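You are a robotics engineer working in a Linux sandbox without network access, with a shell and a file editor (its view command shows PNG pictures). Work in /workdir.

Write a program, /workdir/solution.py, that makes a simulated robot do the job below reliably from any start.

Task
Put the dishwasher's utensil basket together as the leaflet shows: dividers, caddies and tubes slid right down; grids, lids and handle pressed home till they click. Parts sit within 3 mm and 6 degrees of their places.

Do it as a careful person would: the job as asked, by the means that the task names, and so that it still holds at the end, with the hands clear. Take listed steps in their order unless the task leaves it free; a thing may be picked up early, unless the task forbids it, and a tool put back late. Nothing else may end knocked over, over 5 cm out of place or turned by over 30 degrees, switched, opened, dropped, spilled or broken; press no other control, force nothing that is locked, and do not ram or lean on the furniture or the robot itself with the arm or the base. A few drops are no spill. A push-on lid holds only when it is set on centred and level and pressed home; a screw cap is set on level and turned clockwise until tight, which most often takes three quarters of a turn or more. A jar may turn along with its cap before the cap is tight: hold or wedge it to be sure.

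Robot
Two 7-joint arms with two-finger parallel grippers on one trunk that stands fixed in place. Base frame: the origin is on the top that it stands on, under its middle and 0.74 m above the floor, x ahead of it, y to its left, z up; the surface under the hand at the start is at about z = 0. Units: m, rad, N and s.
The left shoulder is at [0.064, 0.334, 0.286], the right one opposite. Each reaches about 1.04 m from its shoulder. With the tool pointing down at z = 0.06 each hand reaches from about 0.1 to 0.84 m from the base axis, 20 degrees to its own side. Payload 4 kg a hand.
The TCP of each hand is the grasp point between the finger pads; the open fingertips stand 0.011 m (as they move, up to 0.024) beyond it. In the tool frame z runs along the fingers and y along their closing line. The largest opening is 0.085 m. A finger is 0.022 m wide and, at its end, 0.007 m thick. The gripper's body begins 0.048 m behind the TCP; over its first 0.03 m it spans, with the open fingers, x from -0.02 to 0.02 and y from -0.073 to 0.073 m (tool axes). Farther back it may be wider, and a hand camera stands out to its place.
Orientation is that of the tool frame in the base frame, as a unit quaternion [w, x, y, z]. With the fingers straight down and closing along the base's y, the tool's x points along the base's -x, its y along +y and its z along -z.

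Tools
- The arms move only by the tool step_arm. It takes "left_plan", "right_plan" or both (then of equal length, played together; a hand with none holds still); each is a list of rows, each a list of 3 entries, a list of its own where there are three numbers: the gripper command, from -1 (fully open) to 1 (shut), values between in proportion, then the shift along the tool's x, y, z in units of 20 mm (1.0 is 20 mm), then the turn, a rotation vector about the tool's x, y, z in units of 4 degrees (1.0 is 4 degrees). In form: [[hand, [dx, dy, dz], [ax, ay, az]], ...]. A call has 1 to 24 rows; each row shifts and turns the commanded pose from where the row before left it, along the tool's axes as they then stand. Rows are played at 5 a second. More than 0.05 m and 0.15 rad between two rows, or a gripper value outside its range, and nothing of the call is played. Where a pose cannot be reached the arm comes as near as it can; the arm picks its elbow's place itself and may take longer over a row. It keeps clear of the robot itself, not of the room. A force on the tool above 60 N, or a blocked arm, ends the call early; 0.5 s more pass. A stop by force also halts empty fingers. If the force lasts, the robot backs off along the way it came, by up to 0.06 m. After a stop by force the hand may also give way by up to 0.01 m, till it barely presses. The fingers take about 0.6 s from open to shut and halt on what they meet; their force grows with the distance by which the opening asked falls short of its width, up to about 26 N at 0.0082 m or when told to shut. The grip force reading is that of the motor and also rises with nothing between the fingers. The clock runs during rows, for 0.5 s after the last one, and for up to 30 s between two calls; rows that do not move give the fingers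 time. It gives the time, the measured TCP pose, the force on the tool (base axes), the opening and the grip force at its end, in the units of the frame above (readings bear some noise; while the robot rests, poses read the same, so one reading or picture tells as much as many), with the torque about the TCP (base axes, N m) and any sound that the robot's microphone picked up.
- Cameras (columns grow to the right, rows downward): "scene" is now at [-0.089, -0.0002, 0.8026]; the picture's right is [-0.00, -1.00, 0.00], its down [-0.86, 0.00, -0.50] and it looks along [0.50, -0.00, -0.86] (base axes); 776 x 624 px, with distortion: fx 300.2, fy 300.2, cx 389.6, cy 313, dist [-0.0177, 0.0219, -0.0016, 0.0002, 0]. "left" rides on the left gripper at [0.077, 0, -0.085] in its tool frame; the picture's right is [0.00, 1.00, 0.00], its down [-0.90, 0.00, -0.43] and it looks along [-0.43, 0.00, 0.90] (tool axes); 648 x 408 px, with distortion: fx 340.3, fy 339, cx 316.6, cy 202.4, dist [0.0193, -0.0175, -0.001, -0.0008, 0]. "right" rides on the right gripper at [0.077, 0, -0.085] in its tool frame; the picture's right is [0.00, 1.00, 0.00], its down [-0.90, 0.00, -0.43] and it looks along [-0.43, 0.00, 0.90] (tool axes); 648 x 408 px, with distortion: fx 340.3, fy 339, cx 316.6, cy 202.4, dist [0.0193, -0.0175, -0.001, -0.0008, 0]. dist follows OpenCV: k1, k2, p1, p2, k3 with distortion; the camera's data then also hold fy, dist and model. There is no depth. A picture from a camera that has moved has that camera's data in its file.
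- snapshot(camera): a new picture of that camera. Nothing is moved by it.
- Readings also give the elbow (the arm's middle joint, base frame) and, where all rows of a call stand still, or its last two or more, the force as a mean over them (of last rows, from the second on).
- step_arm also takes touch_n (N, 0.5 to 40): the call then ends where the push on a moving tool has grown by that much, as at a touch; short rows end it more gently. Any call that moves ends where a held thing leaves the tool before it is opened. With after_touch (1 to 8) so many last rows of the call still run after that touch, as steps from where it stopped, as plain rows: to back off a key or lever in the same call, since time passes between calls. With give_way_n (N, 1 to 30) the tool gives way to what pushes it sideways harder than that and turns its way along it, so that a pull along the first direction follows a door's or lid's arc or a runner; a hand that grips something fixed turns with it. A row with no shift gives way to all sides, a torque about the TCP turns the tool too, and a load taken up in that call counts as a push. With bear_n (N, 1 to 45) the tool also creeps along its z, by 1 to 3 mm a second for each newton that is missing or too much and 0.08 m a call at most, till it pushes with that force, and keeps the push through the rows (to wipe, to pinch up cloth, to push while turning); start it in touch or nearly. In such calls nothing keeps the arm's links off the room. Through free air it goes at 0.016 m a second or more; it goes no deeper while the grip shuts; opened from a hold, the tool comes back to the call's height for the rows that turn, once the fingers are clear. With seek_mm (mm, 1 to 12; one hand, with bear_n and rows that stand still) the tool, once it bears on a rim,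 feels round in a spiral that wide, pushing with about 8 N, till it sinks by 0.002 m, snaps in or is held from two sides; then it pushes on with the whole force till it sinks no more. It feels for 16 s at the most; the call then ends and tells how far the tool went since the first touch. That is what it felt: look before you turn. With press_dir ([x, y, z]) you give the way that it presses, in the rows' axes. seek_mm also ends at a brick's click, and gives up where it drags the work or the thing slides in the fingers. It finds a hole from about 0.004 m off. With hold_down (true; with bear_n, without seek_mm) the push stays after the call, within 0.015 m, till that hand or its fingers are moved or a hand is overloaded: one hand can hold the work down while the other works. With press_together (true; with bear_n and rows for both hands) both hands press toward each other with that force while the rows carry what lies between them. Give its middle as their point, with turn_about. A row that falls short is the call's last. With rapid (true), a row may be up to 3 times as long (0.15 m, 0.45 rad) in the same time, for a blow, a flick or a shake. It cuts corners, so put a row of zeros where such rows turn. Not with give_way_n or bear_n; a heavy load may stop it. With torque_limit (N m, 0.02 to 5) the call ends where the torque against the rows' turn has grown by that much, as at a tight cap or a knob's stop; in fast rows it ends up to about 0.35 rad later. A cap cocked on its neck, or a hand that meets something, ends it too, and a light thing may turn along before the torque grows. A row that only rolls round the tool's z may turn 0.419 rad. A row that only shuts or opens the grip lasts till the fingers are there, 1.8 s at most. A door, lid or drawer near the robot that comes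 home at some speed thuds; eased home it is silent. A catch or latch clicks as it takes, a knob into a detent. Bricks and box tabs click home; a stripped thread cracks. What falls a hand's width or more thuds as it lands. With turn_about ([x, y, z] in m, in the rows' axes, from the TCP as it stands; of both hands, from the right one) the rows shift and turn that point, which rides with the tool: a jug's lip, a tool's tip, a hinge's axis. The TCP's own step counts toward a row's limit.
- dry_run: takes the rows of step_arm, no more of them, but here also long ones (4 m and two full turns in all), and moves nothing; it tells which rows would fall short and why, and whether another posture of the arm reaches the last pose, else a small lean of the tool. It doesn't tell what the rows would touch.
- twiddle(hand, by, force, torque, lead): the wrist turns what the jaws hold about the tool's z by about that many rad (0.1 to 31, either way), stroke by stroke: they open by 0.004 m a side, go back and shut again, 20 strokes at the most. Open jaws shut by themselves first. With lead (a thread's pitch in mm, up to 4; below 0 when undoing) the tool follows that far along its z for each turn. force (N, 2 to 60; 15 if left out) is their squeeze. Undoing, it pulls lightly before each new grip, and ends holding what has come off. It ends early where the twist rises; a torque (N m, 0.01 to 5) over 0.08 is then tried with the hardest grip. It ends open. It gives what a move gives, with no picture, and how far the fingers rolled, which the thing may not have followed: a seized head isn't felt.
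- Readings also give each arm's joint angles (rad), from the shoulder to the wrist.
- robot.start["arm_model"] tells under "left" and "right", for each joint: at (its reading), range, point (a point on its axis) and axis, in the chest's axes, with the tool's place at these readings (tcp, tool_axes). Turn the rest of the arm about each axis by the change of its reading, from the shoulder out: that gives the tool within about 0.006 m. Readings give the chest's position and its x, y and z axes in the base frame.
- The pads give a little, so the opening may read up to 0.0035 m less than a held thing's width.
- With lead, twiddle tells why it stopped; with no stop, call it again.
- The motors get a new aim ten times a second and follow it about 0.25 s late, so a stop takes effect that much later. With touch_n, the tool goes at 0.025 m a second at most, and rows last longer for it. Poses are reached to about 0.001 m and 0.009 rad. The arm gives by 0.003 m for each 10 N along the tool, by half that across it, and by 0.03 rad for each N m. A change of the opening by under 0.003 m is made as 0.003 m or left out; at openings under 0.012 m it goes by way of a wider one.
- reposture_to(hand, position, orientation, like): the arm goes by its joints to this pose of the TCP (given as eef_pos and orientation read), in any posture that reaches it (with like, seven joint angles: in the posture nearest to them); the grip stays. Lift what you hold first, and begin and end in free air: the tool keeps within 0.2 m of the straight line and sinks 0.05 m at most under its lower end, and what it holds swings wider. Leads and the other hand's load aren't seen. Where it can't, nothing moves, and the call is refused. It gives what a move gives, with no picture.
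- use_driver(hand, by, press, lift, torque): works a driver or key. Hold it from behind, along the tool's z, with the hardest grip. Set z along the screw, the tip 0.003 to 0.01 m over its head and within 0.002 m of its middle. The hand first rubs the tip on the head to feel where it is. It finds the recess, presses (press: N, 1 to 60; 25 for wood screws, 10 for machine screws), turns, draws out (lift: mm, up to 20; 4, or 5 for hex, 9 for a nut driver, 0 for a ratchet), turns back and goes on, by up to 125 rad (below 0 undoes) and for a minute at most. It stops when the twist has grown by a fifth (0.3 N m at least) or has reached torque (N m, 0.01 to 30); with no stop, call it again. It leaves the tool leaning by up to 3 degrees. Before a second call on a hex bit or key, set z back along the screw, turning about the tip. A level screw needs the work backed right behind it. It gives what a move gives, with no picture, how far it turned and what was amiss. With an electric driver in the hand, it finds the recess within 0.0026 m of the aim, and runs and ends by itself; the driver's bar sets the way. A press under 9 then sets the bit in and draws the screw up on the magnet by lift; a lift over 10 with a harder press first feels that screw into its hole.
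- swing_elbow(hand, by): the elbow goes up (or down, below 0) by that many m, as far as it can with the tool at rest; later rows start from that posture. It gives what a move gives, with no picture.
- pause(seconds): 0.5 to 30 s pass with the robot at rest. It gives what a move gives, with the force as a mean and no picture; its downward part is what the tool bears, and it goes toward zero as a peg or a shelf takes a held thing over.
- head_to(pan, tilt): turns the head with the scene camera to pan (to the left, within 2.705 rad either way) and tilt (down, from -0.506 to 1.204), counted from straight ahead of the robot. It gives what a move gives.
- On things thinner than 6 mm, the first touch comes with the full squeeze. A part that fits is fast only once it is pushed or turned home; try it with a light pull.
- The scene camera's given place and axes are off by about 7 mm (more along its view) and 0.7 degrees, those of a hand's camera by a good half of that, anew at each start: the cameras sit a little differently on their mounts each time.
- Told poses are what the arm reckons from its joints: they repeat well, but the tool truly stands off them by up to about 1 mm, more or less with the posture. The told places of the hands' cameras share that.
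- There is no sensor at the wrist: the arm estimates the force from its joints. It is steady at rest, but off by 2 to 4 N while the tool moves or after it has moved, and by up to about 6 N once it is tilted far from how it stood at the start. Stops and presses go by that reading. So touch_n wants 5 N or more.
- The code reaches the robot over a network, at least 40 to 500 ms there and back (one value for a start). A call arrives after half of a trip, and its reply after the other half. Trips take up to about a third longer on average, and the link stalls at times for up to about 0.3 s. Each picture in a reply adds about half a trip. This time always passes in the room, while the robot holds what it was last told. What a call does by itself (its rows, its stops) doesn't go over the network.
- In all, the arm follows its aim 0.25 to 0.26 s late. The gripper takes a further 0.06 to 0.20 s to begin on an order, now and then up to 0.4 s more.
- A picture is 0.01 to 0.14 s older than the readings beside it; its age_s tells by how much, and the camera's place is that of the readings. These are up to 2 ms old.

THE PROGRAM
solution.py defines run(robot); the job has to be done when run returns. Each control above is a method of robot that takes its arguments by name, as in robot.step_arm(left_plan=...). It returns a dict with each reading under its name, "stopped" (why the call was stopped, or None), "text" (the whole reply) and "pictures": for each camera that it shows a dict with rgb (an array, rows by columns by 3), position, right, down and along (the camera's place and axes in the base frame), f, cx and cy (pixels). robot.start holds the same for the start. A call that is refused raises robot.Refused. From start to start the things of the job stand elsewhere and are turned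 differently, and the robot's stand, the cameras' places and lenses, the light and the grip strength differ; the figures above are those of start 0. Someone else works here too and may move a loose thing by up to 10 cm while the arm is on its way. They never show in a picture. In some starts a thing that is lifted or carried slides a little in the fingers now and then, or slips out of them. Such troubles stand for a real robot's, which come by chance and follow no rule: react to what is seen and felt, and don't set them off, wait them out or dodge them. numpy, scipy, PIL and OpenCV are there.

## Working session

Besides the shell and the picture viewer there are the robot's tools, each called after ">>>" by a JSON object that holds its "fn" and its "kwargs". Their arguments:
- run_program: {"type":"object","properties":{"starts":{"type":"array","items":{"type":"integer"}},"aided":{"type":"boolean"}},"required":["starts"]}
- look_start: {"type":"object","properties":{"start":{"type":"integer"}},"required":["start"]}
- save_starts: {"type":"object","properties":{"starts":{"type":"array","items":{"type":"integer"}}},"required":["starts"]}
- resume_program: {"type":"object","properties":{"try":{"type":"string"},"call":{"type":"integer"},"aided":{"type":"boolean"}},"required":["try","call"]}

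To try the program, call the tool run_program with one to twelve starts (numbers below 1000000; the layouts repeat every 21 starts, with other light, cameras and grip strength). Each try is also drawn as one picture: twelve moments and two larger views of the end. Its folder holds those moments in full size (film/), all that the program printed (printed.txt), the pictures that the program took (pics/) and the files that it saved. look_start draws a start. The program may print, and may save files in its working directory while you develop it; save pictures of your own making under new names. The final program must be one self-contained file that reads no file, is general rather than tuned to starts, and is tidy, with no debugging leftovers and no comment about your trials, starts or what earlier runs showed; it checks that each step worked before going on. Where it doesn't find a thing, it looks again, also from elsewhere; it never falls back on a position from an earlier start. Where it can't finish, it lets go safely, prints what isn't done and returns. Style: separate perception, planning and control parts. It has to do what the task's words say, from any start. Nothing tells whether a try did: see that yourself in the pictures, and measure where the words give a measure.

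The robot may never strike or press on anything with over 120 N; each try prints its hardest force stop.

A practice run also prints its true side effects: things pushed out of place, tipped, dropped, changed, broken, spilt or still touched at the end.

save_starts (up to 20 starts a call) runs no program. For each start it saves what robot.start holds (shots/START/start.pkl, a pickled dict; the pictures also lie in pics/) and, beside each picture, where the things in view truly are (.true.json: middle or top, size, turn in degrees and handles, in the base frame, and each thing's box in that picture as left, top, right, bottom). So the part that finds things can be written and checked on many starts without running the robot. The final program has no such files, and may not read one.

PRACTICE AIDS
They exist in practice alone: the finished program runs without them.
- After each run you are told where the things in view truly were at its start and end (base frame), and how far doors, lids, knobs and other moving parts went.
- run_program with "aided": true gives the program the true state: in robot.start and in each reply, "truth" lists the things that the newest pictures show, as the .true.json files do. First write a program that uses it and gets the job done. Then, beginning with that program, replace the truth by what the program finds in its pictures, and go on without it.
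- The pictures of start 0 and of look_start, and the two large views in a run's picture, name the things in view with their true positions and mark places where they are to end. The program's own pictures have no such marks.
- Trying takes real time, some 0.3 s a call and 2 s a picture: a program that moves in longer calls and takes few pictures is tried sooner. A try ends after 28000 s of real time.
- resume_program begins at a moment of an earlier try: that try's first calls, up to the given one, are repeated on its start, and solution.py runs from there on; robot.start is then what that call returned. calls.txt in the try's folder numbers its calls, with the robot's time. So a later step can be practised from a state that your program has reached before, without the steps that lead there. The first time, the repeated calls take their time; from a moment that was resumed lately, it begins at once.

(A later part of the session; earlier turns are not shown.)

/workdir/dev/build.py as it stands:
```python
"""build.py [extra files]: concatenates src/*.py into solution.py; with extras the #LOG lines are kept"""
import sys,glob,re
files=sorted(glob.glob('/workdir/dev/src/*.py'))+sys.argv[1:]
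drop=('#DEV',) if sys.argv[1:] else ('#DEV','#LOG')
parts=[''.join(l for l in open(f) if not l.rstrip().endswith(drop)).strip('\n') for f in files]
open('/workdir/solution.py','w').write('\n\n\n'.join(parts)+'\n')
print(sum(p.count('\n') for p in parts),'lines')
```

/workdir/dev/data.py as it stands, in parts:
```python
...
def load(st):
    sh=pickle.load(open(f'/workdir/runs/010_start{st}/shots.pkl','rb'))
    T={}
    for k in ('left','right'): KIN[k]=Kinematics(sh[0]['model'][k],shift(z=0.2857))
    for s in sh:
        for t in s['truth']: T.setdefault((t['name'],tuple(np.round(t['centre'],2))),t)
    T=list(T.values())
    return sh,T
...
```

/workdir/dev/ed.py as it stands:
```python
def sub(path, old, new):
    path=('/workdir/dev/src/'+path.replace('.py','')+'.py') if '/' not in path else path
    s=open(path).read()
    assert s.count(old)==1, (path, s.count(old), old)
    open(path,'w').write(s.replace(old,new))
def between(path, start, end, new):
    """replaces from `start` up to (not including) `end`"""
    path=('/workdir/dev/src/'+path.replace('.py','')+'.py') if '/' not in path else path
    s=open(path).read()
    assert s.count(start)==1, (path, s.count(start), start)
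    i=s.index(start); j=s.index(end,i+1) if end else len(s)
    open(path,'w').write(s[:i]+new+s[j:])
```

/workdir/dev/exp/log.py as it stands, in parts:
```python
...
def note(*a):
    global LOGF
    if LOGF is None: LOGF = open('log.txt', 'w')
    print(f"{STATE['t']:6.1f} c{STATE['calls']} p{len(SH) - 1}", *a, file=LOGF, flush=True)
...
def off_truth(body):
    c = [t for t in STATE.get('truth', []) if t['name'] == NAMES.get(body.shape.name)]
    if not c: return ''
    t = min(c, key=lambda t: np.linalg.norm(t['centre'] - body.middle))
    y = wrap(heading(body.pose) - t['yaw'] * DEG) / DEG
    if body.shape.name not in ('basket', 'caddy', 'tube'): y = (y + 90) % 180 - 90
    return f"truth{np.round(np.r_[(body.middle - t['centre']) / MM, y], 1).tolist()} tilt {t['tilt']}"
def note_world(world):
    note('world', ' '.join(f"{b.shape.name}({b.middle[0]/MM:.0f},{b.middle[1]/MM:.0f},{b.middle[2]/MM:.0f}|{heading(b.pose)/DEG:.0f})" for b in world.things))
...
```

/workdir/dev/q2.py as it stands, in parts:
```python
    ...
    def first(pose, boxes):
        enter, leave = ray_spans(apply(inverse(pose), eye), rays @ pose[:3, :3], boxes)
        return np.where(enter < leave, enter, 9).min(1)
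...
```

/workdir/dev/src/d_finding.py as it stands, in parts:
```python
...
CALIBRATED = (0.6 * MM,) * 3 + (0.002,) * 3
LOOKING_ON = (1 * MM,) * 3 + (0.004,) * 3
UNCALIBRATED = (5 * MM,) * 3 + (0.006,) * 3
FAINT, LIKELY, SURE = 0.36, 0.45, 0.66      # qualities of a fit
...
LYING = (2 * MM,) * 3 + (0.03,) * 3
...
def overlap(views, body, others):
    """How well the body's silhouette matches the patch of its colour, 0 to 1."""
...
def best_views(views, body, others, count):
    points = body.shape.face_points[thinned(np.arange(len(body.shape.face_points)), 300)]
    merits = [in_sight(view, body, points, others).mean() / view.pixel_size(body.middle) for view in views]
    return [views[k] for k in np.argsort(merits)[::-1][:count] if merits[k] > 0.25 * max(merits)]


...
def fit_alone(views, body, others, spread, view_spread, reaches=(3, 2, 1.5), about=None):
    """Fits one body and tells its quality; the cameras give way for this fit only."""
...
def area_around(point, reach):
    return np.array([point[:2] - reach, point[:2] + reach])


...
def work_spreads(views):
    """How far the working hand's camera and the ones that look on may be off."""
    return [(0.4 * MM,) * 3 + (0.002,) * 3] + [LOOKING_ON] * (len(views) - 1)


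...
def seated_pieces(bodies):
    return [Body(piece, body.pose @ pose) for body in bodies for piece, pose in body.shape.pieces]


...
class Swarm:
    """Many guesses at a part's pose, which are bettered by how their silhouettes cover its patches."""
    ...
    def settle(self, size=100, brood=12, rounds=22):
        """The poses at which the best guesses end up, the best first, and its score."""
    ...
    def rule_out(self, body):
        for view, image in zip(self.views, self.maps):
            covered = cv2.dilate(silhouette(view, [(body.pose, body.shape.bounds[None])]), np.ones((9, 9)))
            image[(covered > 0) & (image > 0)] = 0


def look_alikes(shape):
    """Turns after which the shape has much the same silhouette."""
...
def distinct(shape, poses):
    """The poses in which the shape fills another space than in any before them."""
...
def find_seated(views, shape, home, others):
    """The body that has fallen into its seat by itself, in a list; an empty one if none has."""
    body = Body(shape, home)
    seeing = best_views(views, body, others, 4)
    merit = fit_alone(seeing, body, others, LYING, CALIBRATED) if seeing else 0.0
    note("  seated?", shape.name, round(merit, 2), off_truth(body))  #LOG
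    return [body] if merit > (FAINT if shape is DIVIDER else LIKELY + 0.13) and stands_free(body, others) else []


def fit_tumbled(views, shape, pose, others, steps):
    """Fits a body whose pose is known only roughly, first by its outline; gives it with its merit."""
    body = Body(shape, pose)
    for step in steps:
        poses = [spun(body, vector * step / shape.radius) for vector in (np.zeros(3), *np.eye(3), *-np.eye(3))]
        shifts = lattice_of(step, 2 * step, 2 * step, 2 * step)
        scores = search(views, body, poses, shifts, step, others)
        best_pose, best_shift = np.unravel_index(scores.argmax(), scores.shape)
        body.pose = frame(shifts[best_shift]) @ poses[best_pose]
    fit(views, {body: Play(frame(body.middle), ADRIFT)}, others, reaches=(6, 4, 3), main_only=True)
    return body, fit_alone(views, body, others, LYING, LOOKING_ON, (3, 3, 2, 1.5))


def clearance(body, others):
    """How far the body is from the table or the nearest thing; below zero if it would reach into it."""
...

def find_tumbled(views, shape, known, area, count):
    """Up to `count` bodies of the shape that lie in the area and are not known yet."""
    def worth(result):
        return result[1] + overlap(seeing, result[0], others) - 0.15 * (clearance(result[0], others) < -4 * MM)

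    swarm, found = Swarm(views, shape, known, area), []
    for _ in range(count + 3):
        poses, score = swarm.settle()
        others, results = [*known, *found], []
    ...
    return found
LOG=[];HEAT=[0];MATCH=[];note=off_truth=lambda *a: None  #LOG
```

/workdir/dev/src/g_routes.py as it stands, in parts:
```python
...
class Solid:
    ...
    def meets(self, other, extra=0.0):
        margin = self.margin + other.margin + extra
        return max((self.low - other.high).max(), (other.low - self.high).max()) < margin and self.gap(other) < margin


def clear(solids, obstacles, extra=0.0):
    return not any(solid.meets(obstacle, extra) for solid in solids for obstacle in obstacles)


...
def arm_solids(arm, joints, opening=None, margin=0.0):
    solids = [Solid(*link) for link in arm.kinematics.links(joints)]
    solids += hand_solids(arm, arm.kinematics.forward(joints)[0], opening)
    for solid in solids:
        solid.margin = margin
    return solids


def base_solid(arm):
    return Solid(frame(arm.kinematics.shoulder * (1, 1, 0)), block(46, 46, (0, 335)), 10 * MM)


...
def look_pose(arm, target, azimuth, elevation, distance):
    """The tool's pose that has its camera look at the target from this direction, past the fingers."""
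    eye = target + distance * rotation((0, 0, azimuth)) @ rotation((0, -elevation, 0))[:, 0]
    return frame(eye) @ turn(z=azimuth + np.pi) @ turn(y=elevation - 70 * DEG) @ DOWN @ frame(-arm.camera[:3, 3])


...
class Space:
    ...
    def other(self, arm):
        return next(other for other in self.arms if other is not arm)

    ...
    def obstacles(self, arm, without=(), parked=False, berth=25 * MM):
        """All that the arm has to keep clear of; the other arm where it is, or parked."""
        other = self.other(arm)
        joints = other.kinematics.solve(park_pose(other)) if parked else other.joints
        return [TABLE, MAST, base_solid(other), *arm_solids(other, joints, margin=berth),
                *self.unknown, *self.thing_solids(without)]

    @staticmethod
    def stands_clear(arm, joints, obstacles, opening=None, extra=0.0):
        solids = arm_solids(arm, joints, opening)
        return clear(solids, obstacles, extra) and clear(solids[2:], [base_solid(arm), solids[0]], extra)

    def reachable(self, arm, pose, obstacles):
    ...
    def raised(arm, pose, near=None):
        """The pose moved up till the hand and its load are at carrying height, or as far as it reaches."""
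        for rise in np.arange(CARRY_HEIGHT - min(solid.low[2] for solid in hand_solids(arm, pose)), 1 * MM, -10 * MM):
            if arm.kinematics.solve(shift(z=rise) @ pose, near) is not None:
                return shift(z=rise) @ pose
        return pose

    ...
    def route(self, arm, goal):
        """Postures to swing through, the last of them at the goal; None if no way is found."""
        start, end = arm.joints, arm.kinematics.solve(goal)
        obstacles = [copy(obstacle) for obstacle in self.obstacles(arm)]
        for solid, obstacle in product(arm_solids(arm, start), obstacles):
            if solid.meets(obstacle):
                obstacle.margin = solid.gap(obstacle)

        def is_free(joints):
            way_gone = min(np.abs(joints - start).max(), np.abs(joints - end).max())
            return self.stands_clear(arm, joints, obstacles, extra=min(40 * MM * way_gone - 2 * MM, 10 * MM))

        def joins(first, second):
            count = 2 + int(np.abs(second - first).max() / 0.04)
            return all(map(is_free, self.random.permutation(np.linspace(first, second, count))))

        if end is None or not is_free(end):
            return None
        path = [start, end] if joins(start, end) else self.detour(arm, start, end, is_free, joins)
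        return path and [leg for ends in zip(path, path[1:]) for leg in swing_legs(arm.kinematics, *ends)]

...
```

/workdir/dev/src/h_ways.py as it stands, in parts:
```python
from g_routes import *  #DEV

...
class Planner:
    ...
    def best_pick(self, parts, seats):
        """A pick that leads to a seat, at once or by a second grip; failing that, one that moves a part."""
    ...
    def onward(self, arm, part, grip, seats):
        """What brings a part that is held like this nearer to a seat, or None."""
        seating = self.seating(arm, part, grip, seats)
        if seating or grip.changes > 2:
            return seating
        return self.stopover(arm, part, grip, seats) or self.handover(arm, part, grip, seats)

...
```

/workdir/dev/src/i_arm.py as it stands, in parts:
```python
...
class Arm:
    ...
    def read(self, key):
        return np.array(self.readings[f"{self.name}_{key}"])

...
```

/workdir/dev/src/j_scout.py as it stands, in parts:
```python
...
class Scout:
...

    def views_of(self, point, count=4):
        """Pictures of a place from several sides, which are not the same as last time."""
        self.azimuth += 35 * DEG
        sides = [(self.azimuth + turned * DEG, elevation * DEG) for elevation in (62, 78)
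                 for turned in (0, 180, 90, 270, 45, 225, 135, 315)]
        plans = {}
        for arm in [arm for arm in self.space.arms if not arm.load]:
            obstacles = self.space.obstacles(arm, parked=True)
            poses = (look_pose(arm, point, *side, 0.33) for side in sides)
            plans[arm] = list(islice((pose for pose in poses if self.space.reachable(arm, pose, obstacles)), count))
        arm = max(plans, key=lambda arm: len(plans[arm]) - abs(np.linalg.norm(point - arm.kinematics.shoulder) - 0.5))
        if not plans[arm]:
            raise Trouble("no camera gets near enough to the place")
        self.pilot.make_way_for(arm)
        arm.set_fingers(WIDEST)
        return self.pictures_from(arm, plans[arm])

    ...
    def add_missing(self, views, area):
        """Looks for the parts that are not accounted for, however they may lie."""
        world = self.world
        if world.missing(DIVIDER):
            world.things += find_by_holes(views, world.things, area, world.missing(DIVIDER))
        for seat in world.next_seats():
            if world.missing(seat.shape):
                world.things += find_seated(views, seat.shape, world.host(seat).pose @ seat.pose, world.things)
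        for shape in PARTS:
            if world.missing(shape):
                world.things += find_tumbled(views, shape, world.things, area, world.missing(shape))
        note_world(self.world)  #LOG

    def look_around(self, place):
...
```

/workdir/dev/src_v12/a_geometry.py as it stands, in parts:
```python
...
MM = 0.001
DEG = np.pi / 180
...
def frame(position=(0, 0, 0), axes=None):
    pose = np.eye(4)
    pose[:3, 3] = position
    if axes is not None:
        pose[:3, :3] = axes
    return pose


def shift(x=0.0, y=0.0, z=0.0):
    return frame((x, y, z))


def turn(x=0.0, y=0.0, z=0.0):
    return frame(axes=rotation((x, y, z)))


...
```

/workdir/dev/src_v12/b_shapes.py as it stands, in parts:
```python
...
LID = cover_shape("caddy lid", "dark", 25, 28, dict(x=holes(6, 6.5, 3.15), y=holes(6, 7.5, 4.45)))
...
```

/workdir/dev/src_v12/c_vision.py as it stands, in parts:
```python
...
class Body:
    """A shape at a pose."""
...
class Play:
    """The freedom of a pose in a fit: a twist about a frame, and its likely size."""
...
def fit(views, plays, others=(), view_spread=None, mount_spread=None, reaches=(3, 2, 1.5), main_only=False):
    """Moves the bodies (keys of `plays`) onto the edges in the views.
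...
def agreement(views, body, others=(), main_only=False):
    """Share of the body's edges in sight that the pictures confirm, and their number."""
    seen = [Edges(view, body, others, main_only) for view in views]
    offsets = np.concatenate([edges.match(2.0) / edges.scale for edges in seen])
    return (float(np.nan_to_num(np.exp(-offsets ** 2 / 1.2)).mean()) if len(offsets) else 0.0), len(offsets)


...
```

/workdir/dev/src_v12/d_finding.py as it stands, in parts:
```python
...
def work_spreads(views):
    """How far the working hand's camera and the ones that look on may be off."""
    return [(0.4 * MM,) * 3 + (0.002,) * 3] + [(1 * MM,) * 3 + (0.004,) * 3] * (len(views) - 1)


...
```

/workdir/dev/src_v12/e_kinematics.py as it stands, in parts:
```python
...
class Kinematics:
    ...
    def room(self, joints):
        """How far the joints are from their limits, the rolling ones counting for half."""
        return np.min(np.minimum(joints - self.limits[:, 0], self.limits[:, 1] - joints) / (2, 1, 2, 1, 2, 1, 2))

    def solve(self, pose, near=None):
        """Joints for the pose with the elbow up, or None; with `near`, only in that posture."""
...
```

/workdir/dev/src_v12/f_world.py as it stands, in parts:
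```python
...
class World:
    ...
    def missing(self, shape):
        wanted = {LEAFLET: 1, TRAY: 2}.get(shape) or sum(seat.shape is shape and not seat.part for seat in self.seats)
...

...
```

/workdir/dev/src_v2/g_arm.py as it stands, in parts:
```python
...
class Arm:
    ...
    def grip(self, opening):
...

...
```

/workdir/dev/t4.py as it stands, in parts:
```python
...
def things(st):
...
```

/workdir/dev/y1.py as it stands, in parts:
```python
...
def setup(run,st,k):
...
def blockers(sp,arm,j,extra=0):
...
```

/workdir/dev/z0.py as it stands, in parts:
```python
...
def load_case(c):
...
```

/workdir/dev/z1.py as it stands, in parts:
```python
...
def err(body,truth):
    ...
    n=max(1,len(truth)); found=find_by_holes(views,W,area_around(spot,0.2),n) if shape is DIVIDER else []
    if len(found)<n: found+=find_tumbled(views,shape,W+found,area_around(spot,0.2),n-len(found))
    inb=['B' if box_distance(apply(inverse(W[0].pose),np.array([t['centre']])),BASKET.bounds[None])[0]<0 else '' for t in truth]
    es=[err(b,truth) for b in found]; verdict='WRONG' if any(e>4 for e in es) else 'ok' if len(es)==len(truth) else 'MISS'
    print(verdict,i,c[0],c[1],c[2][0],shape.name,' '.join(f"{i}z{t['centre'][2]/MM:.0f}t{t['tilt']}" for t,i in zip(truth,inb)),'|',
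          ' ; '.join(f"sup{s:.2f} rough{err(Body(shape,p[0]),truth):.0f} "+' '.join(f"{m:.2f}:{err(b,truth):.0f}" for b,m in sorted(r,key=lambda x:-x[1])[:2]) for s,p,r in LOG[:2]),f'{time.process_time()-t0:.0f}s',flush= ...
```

View /tmp/o.png

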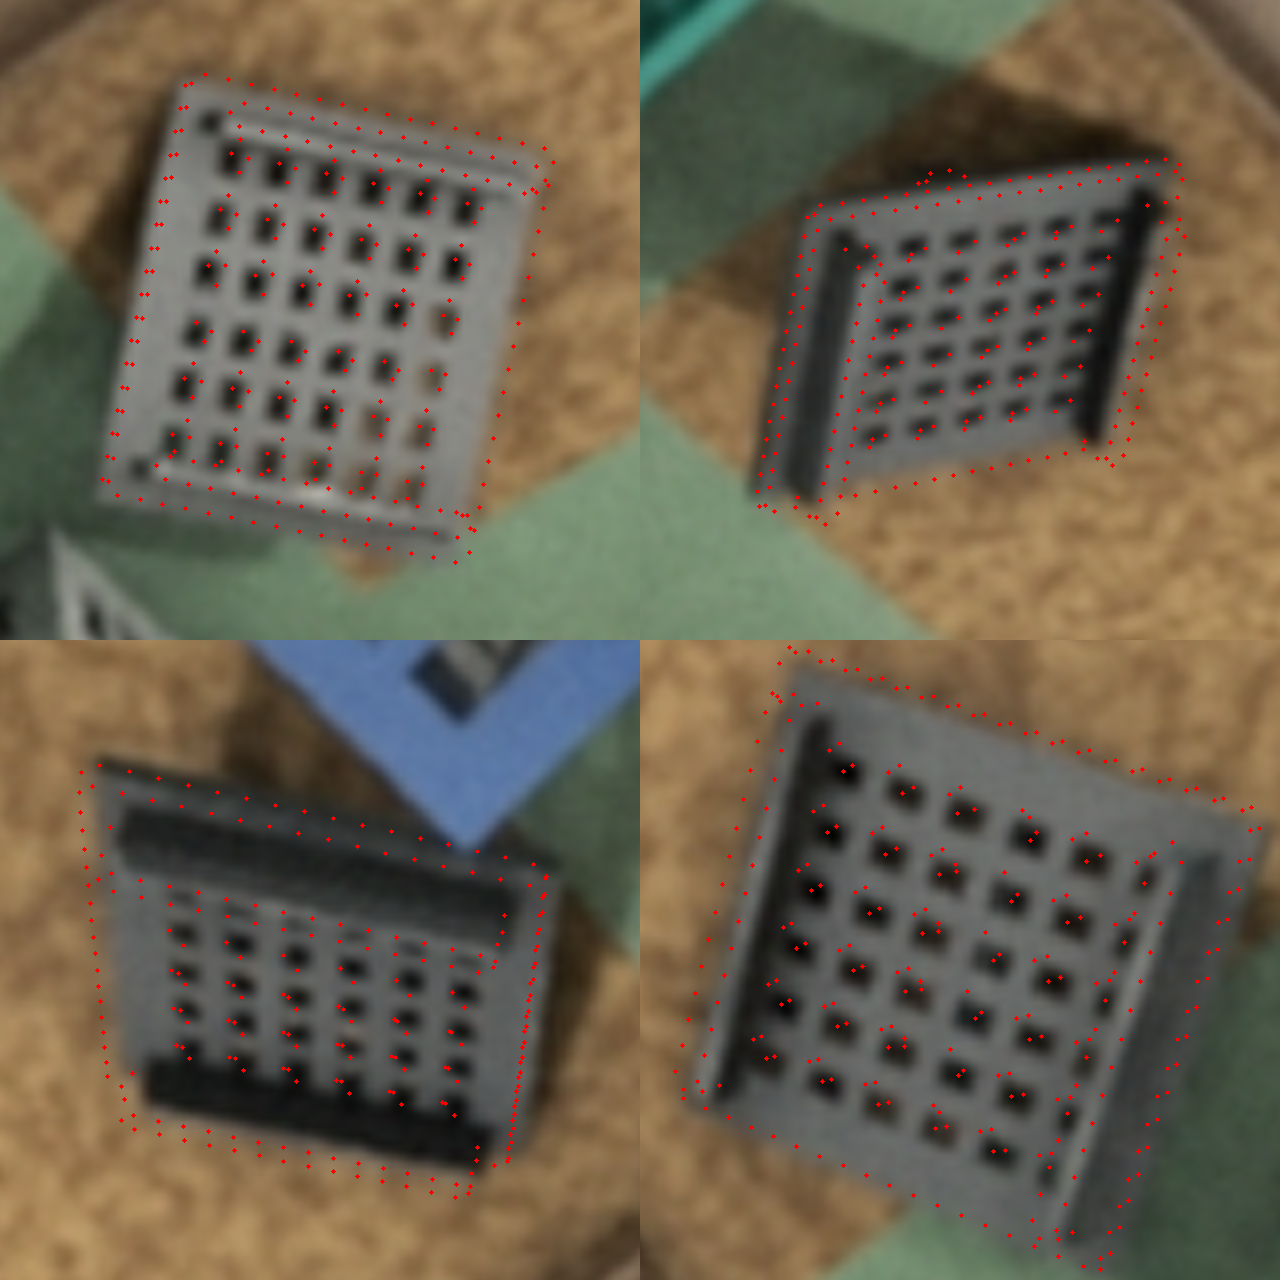

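```bash
cd /workdir/dev; cat > w8.py <<'EOF'
from z0 import *
cases=pickle.load(open('cases.pkl','rb'))
c=cases[137]; shape,views,W,spot,truth=load_case(c); LOG.clear()
t=min(truth,key=lambda t:t['centre'][2])
pose=frame(np.array(t['centre']))@turn(z=t['yaw']*DEG)@turn(x=t['tilt']*DEG)@frame(-shape.middle)
for v in views:
    b=Body(shape,pose); m=fit_alone([v],b,W,LYING,CALIBRATED); print('alone',round(float(m),2),agreement([v],b,W),np.round((b.middle-t['centre'])@v.pose[:3,:3]*1e3,1))
for sp in (CALIBRATED,LOOKING_ON,(2*MM,)*3+(0.004,)*3):
  for re in ((3,2,1.5),(3,3,2,1.5),(2,2,1.5,1.5)):
    b=Body(shape,pose); m=fit_alone(views,b,W,LYING,sp,re); print(sp[0],re,round(float(m),2))
    b=Body(shape,pose); P=[v.pose for v in views]
    fit(views,{b:Play(frame(b.middle),LYING)},W,[sp]*4,reaches=(4,3,2),main_only=True)
    m=fit_alone(views,b,W,LYING,CALIBRATED,re); print('   main first',round(float(m),2),[round(agreement([v],b,W)[0],2) for v in views])
    for v,p in zip(views,P): v.pose=p
EOF
python3 w8.py
```

```text
alone 0.16 (0.59239026088821, 284) [-0.2 -2.4  1.6]
alone 0.41 (0.4588153697730602, 239) [-1.2 -1.2  0.4]
alone 0.59 (0.6014436386089804, 228) [ 1.5 -1.  -0.5]
alone 0.36 (0.39660578016457626, 284) [1.  0.6 1.2]
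0.0006 (3, 2, 1.5) 0.42
   main first 0.36 [0.4, 0.46, 0.58, 0.41]
0.0006 (3, 3, 2, 1.5) 0.43
   main first 0.44 [0.38, 0.51, 0.5, 0.46]
0.0006 (2, 2, 1.5, 1.5) 0.37
   main first 0.37 [0.41, 0.46, 0.57, 0.42]
0.001 (3, 2, 1.5) 0.43
   main first 0.37 [0.38, 0.45, 0.62, 0.41]
0.001 (3, 3, 2, 1.5) 0.43
   main first 0.41 [0.3, 0.5, 0.5, 0.38]
0.001 (2, 2, 1.5, 1.5) 0.37
   main first 0.37 [0.41, 0.47, 0.59, 0.43]
0.002 (3, 2, 1.5) 0.43
   main first 0.36 [0.37, 0.45, 0.64, 0.4]
0.002 (3, 3, 2, 1.5) 0.43
   main first 0.39 [0.3, 0.5, 0.51, 0.35]
0.002 (2, 2, 1.5, 1.5) 0.38
   main first 0.37 [0.4, 0.47, 0.59, 0.42]
```

```bash
cd /workdir/dev; cat > w9.py <<'EOF'
from y1 import *
sh,w,sp,pl=setup(41,113,156)
print([ (b.shape.name,np.round(b.middle,3)) for b in w.things])
part=[b for b in w.things if b.shape is LID][0]
seats=[s for s in w.seats if s.shape is LID and not s.part]
pick=pl.best_pick([part],seats); arm,grip=pick.arm,pick.grip; print(arm.name,grip.width,(part.pose@grip.pose)[:3,2],arm.joints)
o=sp.other(arm); print('other',o.pose[:3,3])
arm.joints=arm.kinematics.solve(part.pose@grip.pose,arm.joints); arm.load,arm.grip,arm.opening=part,grip,grip.width
arm.aim=part.pose@grip.pose
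print('at grip',arm.joints,blockers(sp,arm,arm.joints))
up=sp.raised(arm,arm.aim,arm.joints); print('raised to',up[:3,3]); arm.joints=arm.kinematics.solve(up,arm.joints); arm.aim=up
print('lifted',arm.joints,blockers(sp,arm,arm.joints), arm.kinematics.room(arm.joints))
p=pl.onward(arm,part,grip,seats)
goal=sp.raised(arm,shift(z=0.03)@p.goal@grip.pose); j=arm.kinematics.solve(goal); print('goal',goal[:3,3],j,blockers(sp,arm,j))
print(sp.route(arm,goal))
for s in np.linspace(0,1,11): print(round(s,1),blockers(sp,arm,arm.joints+s*(j-arm.joints)))
EOF
python3 w9.py; tail -5 ../runs/041_start113/calls.txt | cut -c1-300; cat src/e_kinematics.py
```

```text
[('basket', array([0.19, 0.08, 0.06])), ('leaflet', array([0.61, 0.22, 0.13])), ('caddy', array([ 0.14, -0.04,  0.04])), ('tube', array([ 0.46, -0.14,  0.04])), ('tube', array([ 0.46, -0.22,  0.04])), ('tray', array([ 0.34, -0.18,  0.01])), ('tray', array([0.33, 0.45, 0.  ])), ('handle', array([0.39, 0.37, 0.08])), ('caddy', array([0.26, 0.2 , 0.04])), ('caddy lid', array([0.13, 0.29, 0.01]))]
left 0.05 [-0.55 -0.33 -0.77] [ 0.13  0.76  0.63  2.32 -0.52  0.99 -2.72]
other [ 0.27 -0.6   0.31]
at grip [ 0.    0.86  0.4   2.4  -0.6   0.76 -2.71] ['solid 2 obstacle 0/17 at [ 0.    0.   -0.02] sep -3.0', 'solid 3 obstacle 0/17 at [ 0.    0.   -0.02] sep -4.0', 'solid 3 obstacle 17/17 at [0.06 0.33 0.17] sep -6.6']
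raised to [0.16 0.31 0.16]
lifted [ 0.25  0.44  0.71  2.34 -0.31  1.21 -2.96] ['solid 3 obstacle 17/17 at [0.06 0.33 0.17] sep -2.1'] 0.04725163229306362
goal [0.36 0.09 0.16] [ 0.14  0.38  0.    2.28 -1.15  0.76  2.41] []
None
0.0 ['solid 3 obstacle 17/17 at [0.06 0.33 0.17] sep -2.1']
0.1 []
0.2 []
0.3 []
0.4 ['solid 3 obstacle 14/17 at [0.26 0.2  0.03] sep -6.6']
0.5 ['solid 3 obstacle 14/17 at [0.26 0.2  0.03] sep -2.4']
0.6 []
0.7 []
0.8 []
0.9 []
1.0 []
727 1843.3 s step_arm
728 1844.9 s step_arm
729 1846.6 s step_arm
730 1848.0 s step_arm
731 1857.5 s reposture_to
from d_finding import *  #DEV


# ======================================================================
# Planning: the arms' reach
# ======================================================================

DOWN = turn(y=np.pi)


def euler_zyz(matrix):
    tilt = np.arctan2(np.hypot(matrix[0, 2], matrix[1, 2]), matrix[2, 2])
    first = np.arctan2(matrix[1, 2], matrix[0, 2])
    rest = rotation((0, -tilt, 0)) @ rotation((0, 0, -first)) @ matrix
    last = heading(rest)
    return np.array([first, tilt, last]), np.array([wrap(first + np.pi), -tilt, wrap(last + np.pi)])


class Kinematics:
    """One arm, as a ball shoulder, an elbow and a ball wrist."""

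    def __init__(self, model, chest):
        self.at, self.limits = np.array(model["at"]), np.array(model["range"])
        self.points = apply(chest, model["point"])
        self.axes = unit(model["axis"]) @ chest[:3, :3].T
        self.tool = chest @ frame(model["tcp"], squared_up(np.transpose(model["tool_axes"])))
        self.upright, points, axes = self.forward(np.zeros(7))
        self.signs = np.sign(axes.sum(1))
        self.shoulder = np.r_[points[0, :2], points[1, 2]]
        self.upper, self.fore, self.hand = np.diff([*points[1::2, 2], self.upright[2, 3]])

    def forward(self, joints):
        """The tool's pose, and a point on each joint's axis and its direction."""
        carried, points, axes = np.eye(4), [], []
        for point, axis, angle in zip(self.points, self.axes, joints - self.at):
            points.append(apply(carried, point))
            axes.append(carried[:3, :3] @ axis)
            spin = rotation(axis * angle)
            carried = carried @ frame(point - spin @ point, spin)
        return carried @ self.tool, np.array(points), np.array(axes)

    def postures(self, pose, swivel):
        line = pose[:3, 3] - self.hand * pose[:3, 2] - self.shoulder
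        cosine = (line @ line - self.upper ** 2 - self.fore ** 2) / (2 * self.upper * self.fore)
        if not -1 < cosine < np.cos(0.45):
            return
        elbow, bearing = np.arccos(cosine), np.arctan2(line[1], line[0])
        pitch = np.arccos(unit(line)[2]) - np.arctan2(self.fore * np.sin(elbow), self.upper + self.fore * cosine)
        upper = rotation(unit(line) * swivel) @ rotation((0, 0, bearing)) @ rotation((0, pitch, 0))
        shoulder = min(euler_zyz(upper), key=lambda angles: abs(angles[2])) if swivel else (bearing, pitch, 0)
        fore = upper @ rotation((0, elbow, 0))
        for wrist in euler_zyz(fore.T @ pose[:3, :3] @ self.upright[:3, :3].T):
            yield np.r_[shoulder, elbow, wrist] * self.signs

    def room(self, joints):
        """How far the joints are from their limits, the rolling ones counting for half."""
        return np.min(np.minimum(joints - self.limits[:, 0], self.limits[:, 1] - joints) / (2, 1, 2, 1, 2, 1, 2))

    def solve(self, pose, near=None):
        """Joints for the pose with the elbow up, or None; with `near`, only in that posture."""
        for swivel in (0, 0.3, -0.3):
            for joints in self.postures(pose, swivel):
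                like = abs(joints[4]) < 2.0 if near is None else np.abs(joints - near)[4:].max() < 1.2
                if like and self.room(joints) > 0.04:
                    return joints
        return None

    def links(self, joints):
        """The upper arm and forearm as boxes."""
        _, points, axes = self.forward(joints)
        return [(frame(points[k], np.column_stack([axes[k], np.cross(along, axes[k]), along])),
                 block(55, 50, (-45, length / MM + 45))[None])
                for k, length in ((1, self.upper), (3, self.fore))
                for along in [axes[k + 1] * self.signs[k + 1]]]
```

```bash
cd /workdir/dev; python3 - <<'EOF'
from ed import *
sub('d_finding','''LYING, LOOKING_ON, (3, 3, 2, 1.5))


def clearance''','''LYING, CALIBRATED)


def clearance''')
sub('d_finding','''LOOKING_ON = (1 * MM,) * 3 + (0.004,) * 3
''','')
sub('d_finding','''[LOOKING_ON] * (len(views) - 1)''','''[(1 * MM,) * 3 + (0.004,) * 3] * (len(views) - 1)''')
between('d_finding','def find_tumbled(','''

# ======================================================================
# Perception: a divider by''','''def best_fit(views, shape, guesses, others):
    """The body that fits best near one of the first few guesses at its pose, and its merit."""
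    def worth(result):
        return result[1] + overlap(views, result[0], others) - 0.15 * (clearance(result[0], others) < -4 * MM)

    results, turns = [], look_alikes(shape)
    for pose in islice(distinct(shape, guesses), 3):
        for ways, steps in ((turns, (3, 1.5)), (turns[:4], (7, 7, 5, 5, 3, 3, 2, 1.5))):
            results += [fit_tumbled(views, shape, pose @ way, others, np.array(steps) * MM) for way in ways]
            RESULTS[:] = results  #LOG
            body, merit = max(results, key=worth)
            if merit > SURE:
                return body, merit
    return body, merit


def find_tumbled(views, shape, known, area, tries):
    """Bodies of the shape that may lie in the area and are not known yet, one by one with their merits."""
    swarm = Swarm(views, shape, known, area)
    for _ in range(tries):
        guesses, score = swarm.settle()
        seeing = best_views(views, Body(shape, guesses[0]), known, 4)
        if score < 0.08 or not seeing:
            return
        body, merit = best_fit(seeing, shape, guesses, known)
        support, gap = swarm.support(body, known), clearance(body, known)
        LOG.append((support, guesses, list(RESULTS)))  #LOG
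        note("  tumbled", shape.name, round(score, 2), round(support, 2), round(merit, 2), np.round(body.middle, 3), round(np.degrees(np.arccos(body.pose[2, 2]))), round(gap / MM), off_truth(body))  #LOG
        is_new = all(np.linalg.norm(body.middle - piece.middle) > 8 * MM for piece in seated_pieces(known))
        may_be = is_new and gap > -5 * MM and (support > 0.12 if merit > SURE else support > 0.25 and gap < 8 * MM)
        swarm.rule_out(body if may_be and merit > LIKELY else Body(shape, guesses[0]))
        if may_be and merit > FAINT:
            yield body, merit
''')
sub('d_finding','LOG=[];HEAT=[0];','LOG=[];RESULTS=[];HEAT=[0];')
sub('j_scout','''    def views_of(self, point, count=4):
        """Pictures of a place from several sides, which are not the same as last time."""''','''    def views_of(self, point, distance=0.33):
        """Pictures of a place from four sides, which are not the same as last time."""''')
sub('j_scout','''look_pose(arm, point, *side, 0.33)''','''look_pose(arm, point, *side, distance)''')
sub('j_scout','''obstacles)), count))''','''obstacles)), 4))''')
sub('j_scout','''                world.things += find_tumbled(views, shape, world.things, area, world.missing(shape))
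        note_world(self.world)  #LOG
''','''                self.add_tumbled(views, shape, area)
        note_world(self.world)  #LOG

    def add_tumbled(self, views, shape, area):
        """Adds the fallen parts of this shape that the views show; a faint one gets a closer look first."""
        world = self.world
        for body, merit in find_tumbled(views, shape, world.things, area, world.missing(shape) + 3):
            if merit < LIKELY + 0.1:
                with suppress(Trouble):
                    closer, spot = self.views_of(body.middle, 0.24), area_around(body.middle, 0.07)
                    body, merit = next(find_tumbled(closer, shape, world.things, spot, 2), (None, 0.0))
            if merit > LIKELY:
                world.things.append(body)
            if not world.missing(shape):
                break
''')
sub('g_routes','''        def is_free(joints):
            way_gone = min(np.abs(joints - start).max(), np.abs(joints - end).max())
            return self.stands_clear(arm, joints, obstacles, extra=min(40 * MM * way_gone - 2 * MM, 10 * MM))
''','''        least = next((-slack for slack in (2 * MM, 7 * MM) if self.stands_clear(arm, start, [], extra=-slack)), -12 * MM)

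        def is_free(joints):
            way_gone = min(np.abs(joints - start).max(), np.abs(joints - end).max())
            return self.stands_clear(arm, joints, obstacles, extra=min(least + 40 * MM * way_gone, 10 * MM))
''')
s=open('src/g_routes.py').read()
s=s.replace('''                obstacle.margin = solid.gap(obstacle)

        least = next((-slack for slack in (2 * MM, 7 * MM) if self.stands_clear(arm, start, [], extra=-slack)), -12 * MM)
''','''                obstacle.margin = solid.gap(obstacle)
        least = -2 * MM if self.stands_clear(arm, start, [], extra=-2 * MM) else -10 * MM
''')
open('src/g_routes.py','w').write(s)
s=open('z1.py').read()
s=s.replace("    if len(found)<n: found+=find_tumbled(views,shape,W+found,area_around(spot,0.2),n-len(found))\n","""    K=W+found; weak=[]
    if len(found)<n:
        for b,m in find_tumbled(views,shape,K,area_around(spot,0.2),n-len(found)+3):
            if m<LIKELY+0.1: weak.append(f'{m:.2f}:{err(b,truth):.0f}')
            if m>LIKELY: found.append(b); K.append(b)
            if len(found)==n: break
""").replace("f'{time.process_time()-t0:.0f}s',flush","'WEAK'*bool(weak),*weak,f'{time.process_time()-t0:.0f}s',flush")
open('z1.py','w').write(s)
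EOF
python3 w9.py | tail -13 | head -2; (./z1.sh all > /tmp/zall2.txt; cat /tmp/zall2.txt; grep WEAK /tmp/z.txt | grep ^ok | sed 's/|.*WEAK/ WEAK/')
```

```text
goal [0.36 0.09 0.16] [ 0.14  0.38  0.    2.28 -1.15  0.76  2.41] []
None
Still running in the background as job /tmp/bash_jobs.1000/9ac547956589 (pid 26477).
```

```bash
cd /workdir/dev; cat /tmp/bash_jobs.1000/9ac547956589/stdout | cut -c1-220; python3 - <<'EOF'
from ed import *
sub('g_routes','''    def stands_clear(arm, joints, obstacles, opening=None, extra=0.0):
        solids = arm_solids(arm, joints, opening)
        return clear(solids, obstacles, extra) and clear(solids[2:], [base_solid(arm), solids[0]], extra)
''','''    def stands_clear(arm, joints, obstacles, opening=None, extra=0.0, own_base=None):
        solids = arm_solids(arm, joints, opening)
        return clear(solids, obstacles, extra) and clear(solids[2:], [own_base or base_solid(arm), solids[0]], extra)
''')
between('g_routes','''        obstacles = [copy(obstacle) for obstacle in self.obstacles(arm)]''','''        def joins(''','''        obstacles, base, solids = list(map(copy, self.obstacles(arm))), base_solid(arm), arm_solids(arm, start)
        for solid, obstacle in (*product(solids, obstacles), *product(solids[2:], [base])):
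            if solid.meets(obstacle):
                obstacle.margin = solid.gap(obstacle)

        def is_free(joints):
            way_gone = min(np.abs(joints - start).max(), np.abs(joints - end).max())
            extra = min(40 * MM * way_gone - 2 * MM, 10 * MM)
            return self.stands_clear(arm, joints, obstacles, extra=extra, own_base=base)

''')
EOF
python3 w9.py | tail -13 | head -2 | cut -c1-300
```

```text
goal [0.36 0.09 0.16] [ 0.14  0.38  0.    2.28 -1.15  0.76  2.41] []
None
MISS 15 16 2 39 divider Bz49t95 Bz35t51 | sup0.00 rough136 0.39:167 0.38:167  18s
MISS 17 16 2 49 caddy z31t90 Bz87t26 | sup0.90 rough5 0.77:1 0.73:7 ; sup0.78 rough10 0.44:3 0.43:13 WEAK 0.44:3 48s
MISS 18 16 2 54 caddy lid z113t0 | sup0.52 rough205 0.42:233 0.42:207 WEAK 0.38:208 17s
MISS 19 16 2 59 caddy lid z30t45 z113t0 | sup0.82 rough3 0.71:1 0.52:5  4s
MISS 50 20 14 37 divider Bz52t0 |   4s
MISS 70 22 17 29 divider Bz51t15 |   3s
MISS 103 26 32 158 handle Bz83t0 | sup0.36 rough99 0.43:100 0.42:103 ; sup0.45 rough94 0.47:89 0.47:98  19s
WRONG 124 39 111 91 caddy z35t0 | sup0.67 rough5 0.48:4 0.47:3 WEAK 0.47:6 38s
MISS 127 40 113 117 caddy lid z75t0 | sup0.45 rough8 0.69:3 0.58:7 ; sup0.70 rough284 0.46:333 0.45:285  11s
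MISS 137 40 115 118 caddy lid z13t149 | sup0.61 rough8 0.41:9 0.40:4 ; sup-0.30 rough230 0.37:196 0.37:199 WEAK 0.40:4 26s
MISS 148 40 117 93 caddy z30t90 | sup0.39 rough25 0.47:9 0.45:16 WEAK 0.41:17 44s
MISS 154 40 118 127 caddy lid z75t0 z13t149 | sup0.90 rough9 0.77:1 0.73:6 ; sup0.41 rough11 0.55:7 0.54:2  20s
146
6.66456 s each
ok 28 16 5 46 caddy lid z22t14  WEAK 0.48:1 17s
ok 113 27 31 181 handle Bz83t0  WEAK 0.52:1 10s
ok 131 40 114 82 caddy z35t0  WEAK 0.51:4 45s
goal [0.36 0.09 0.16] [ 0.14  0.38  0.    2.28 -1.15  0.76  2.41] []
[array([ 0.26,  0.26,  0.33,  2.25, -0.76,  0.96, -0.01]), array([ 0.14,  0.38,  0.  ,  2.28, -1.15,  0.76,  2.41])]
```

```bash
cd /workdir/dev; python3 build.py exp/log.py exp/inject.py; cp -r src src_v13
```

```text
3121 lines
```

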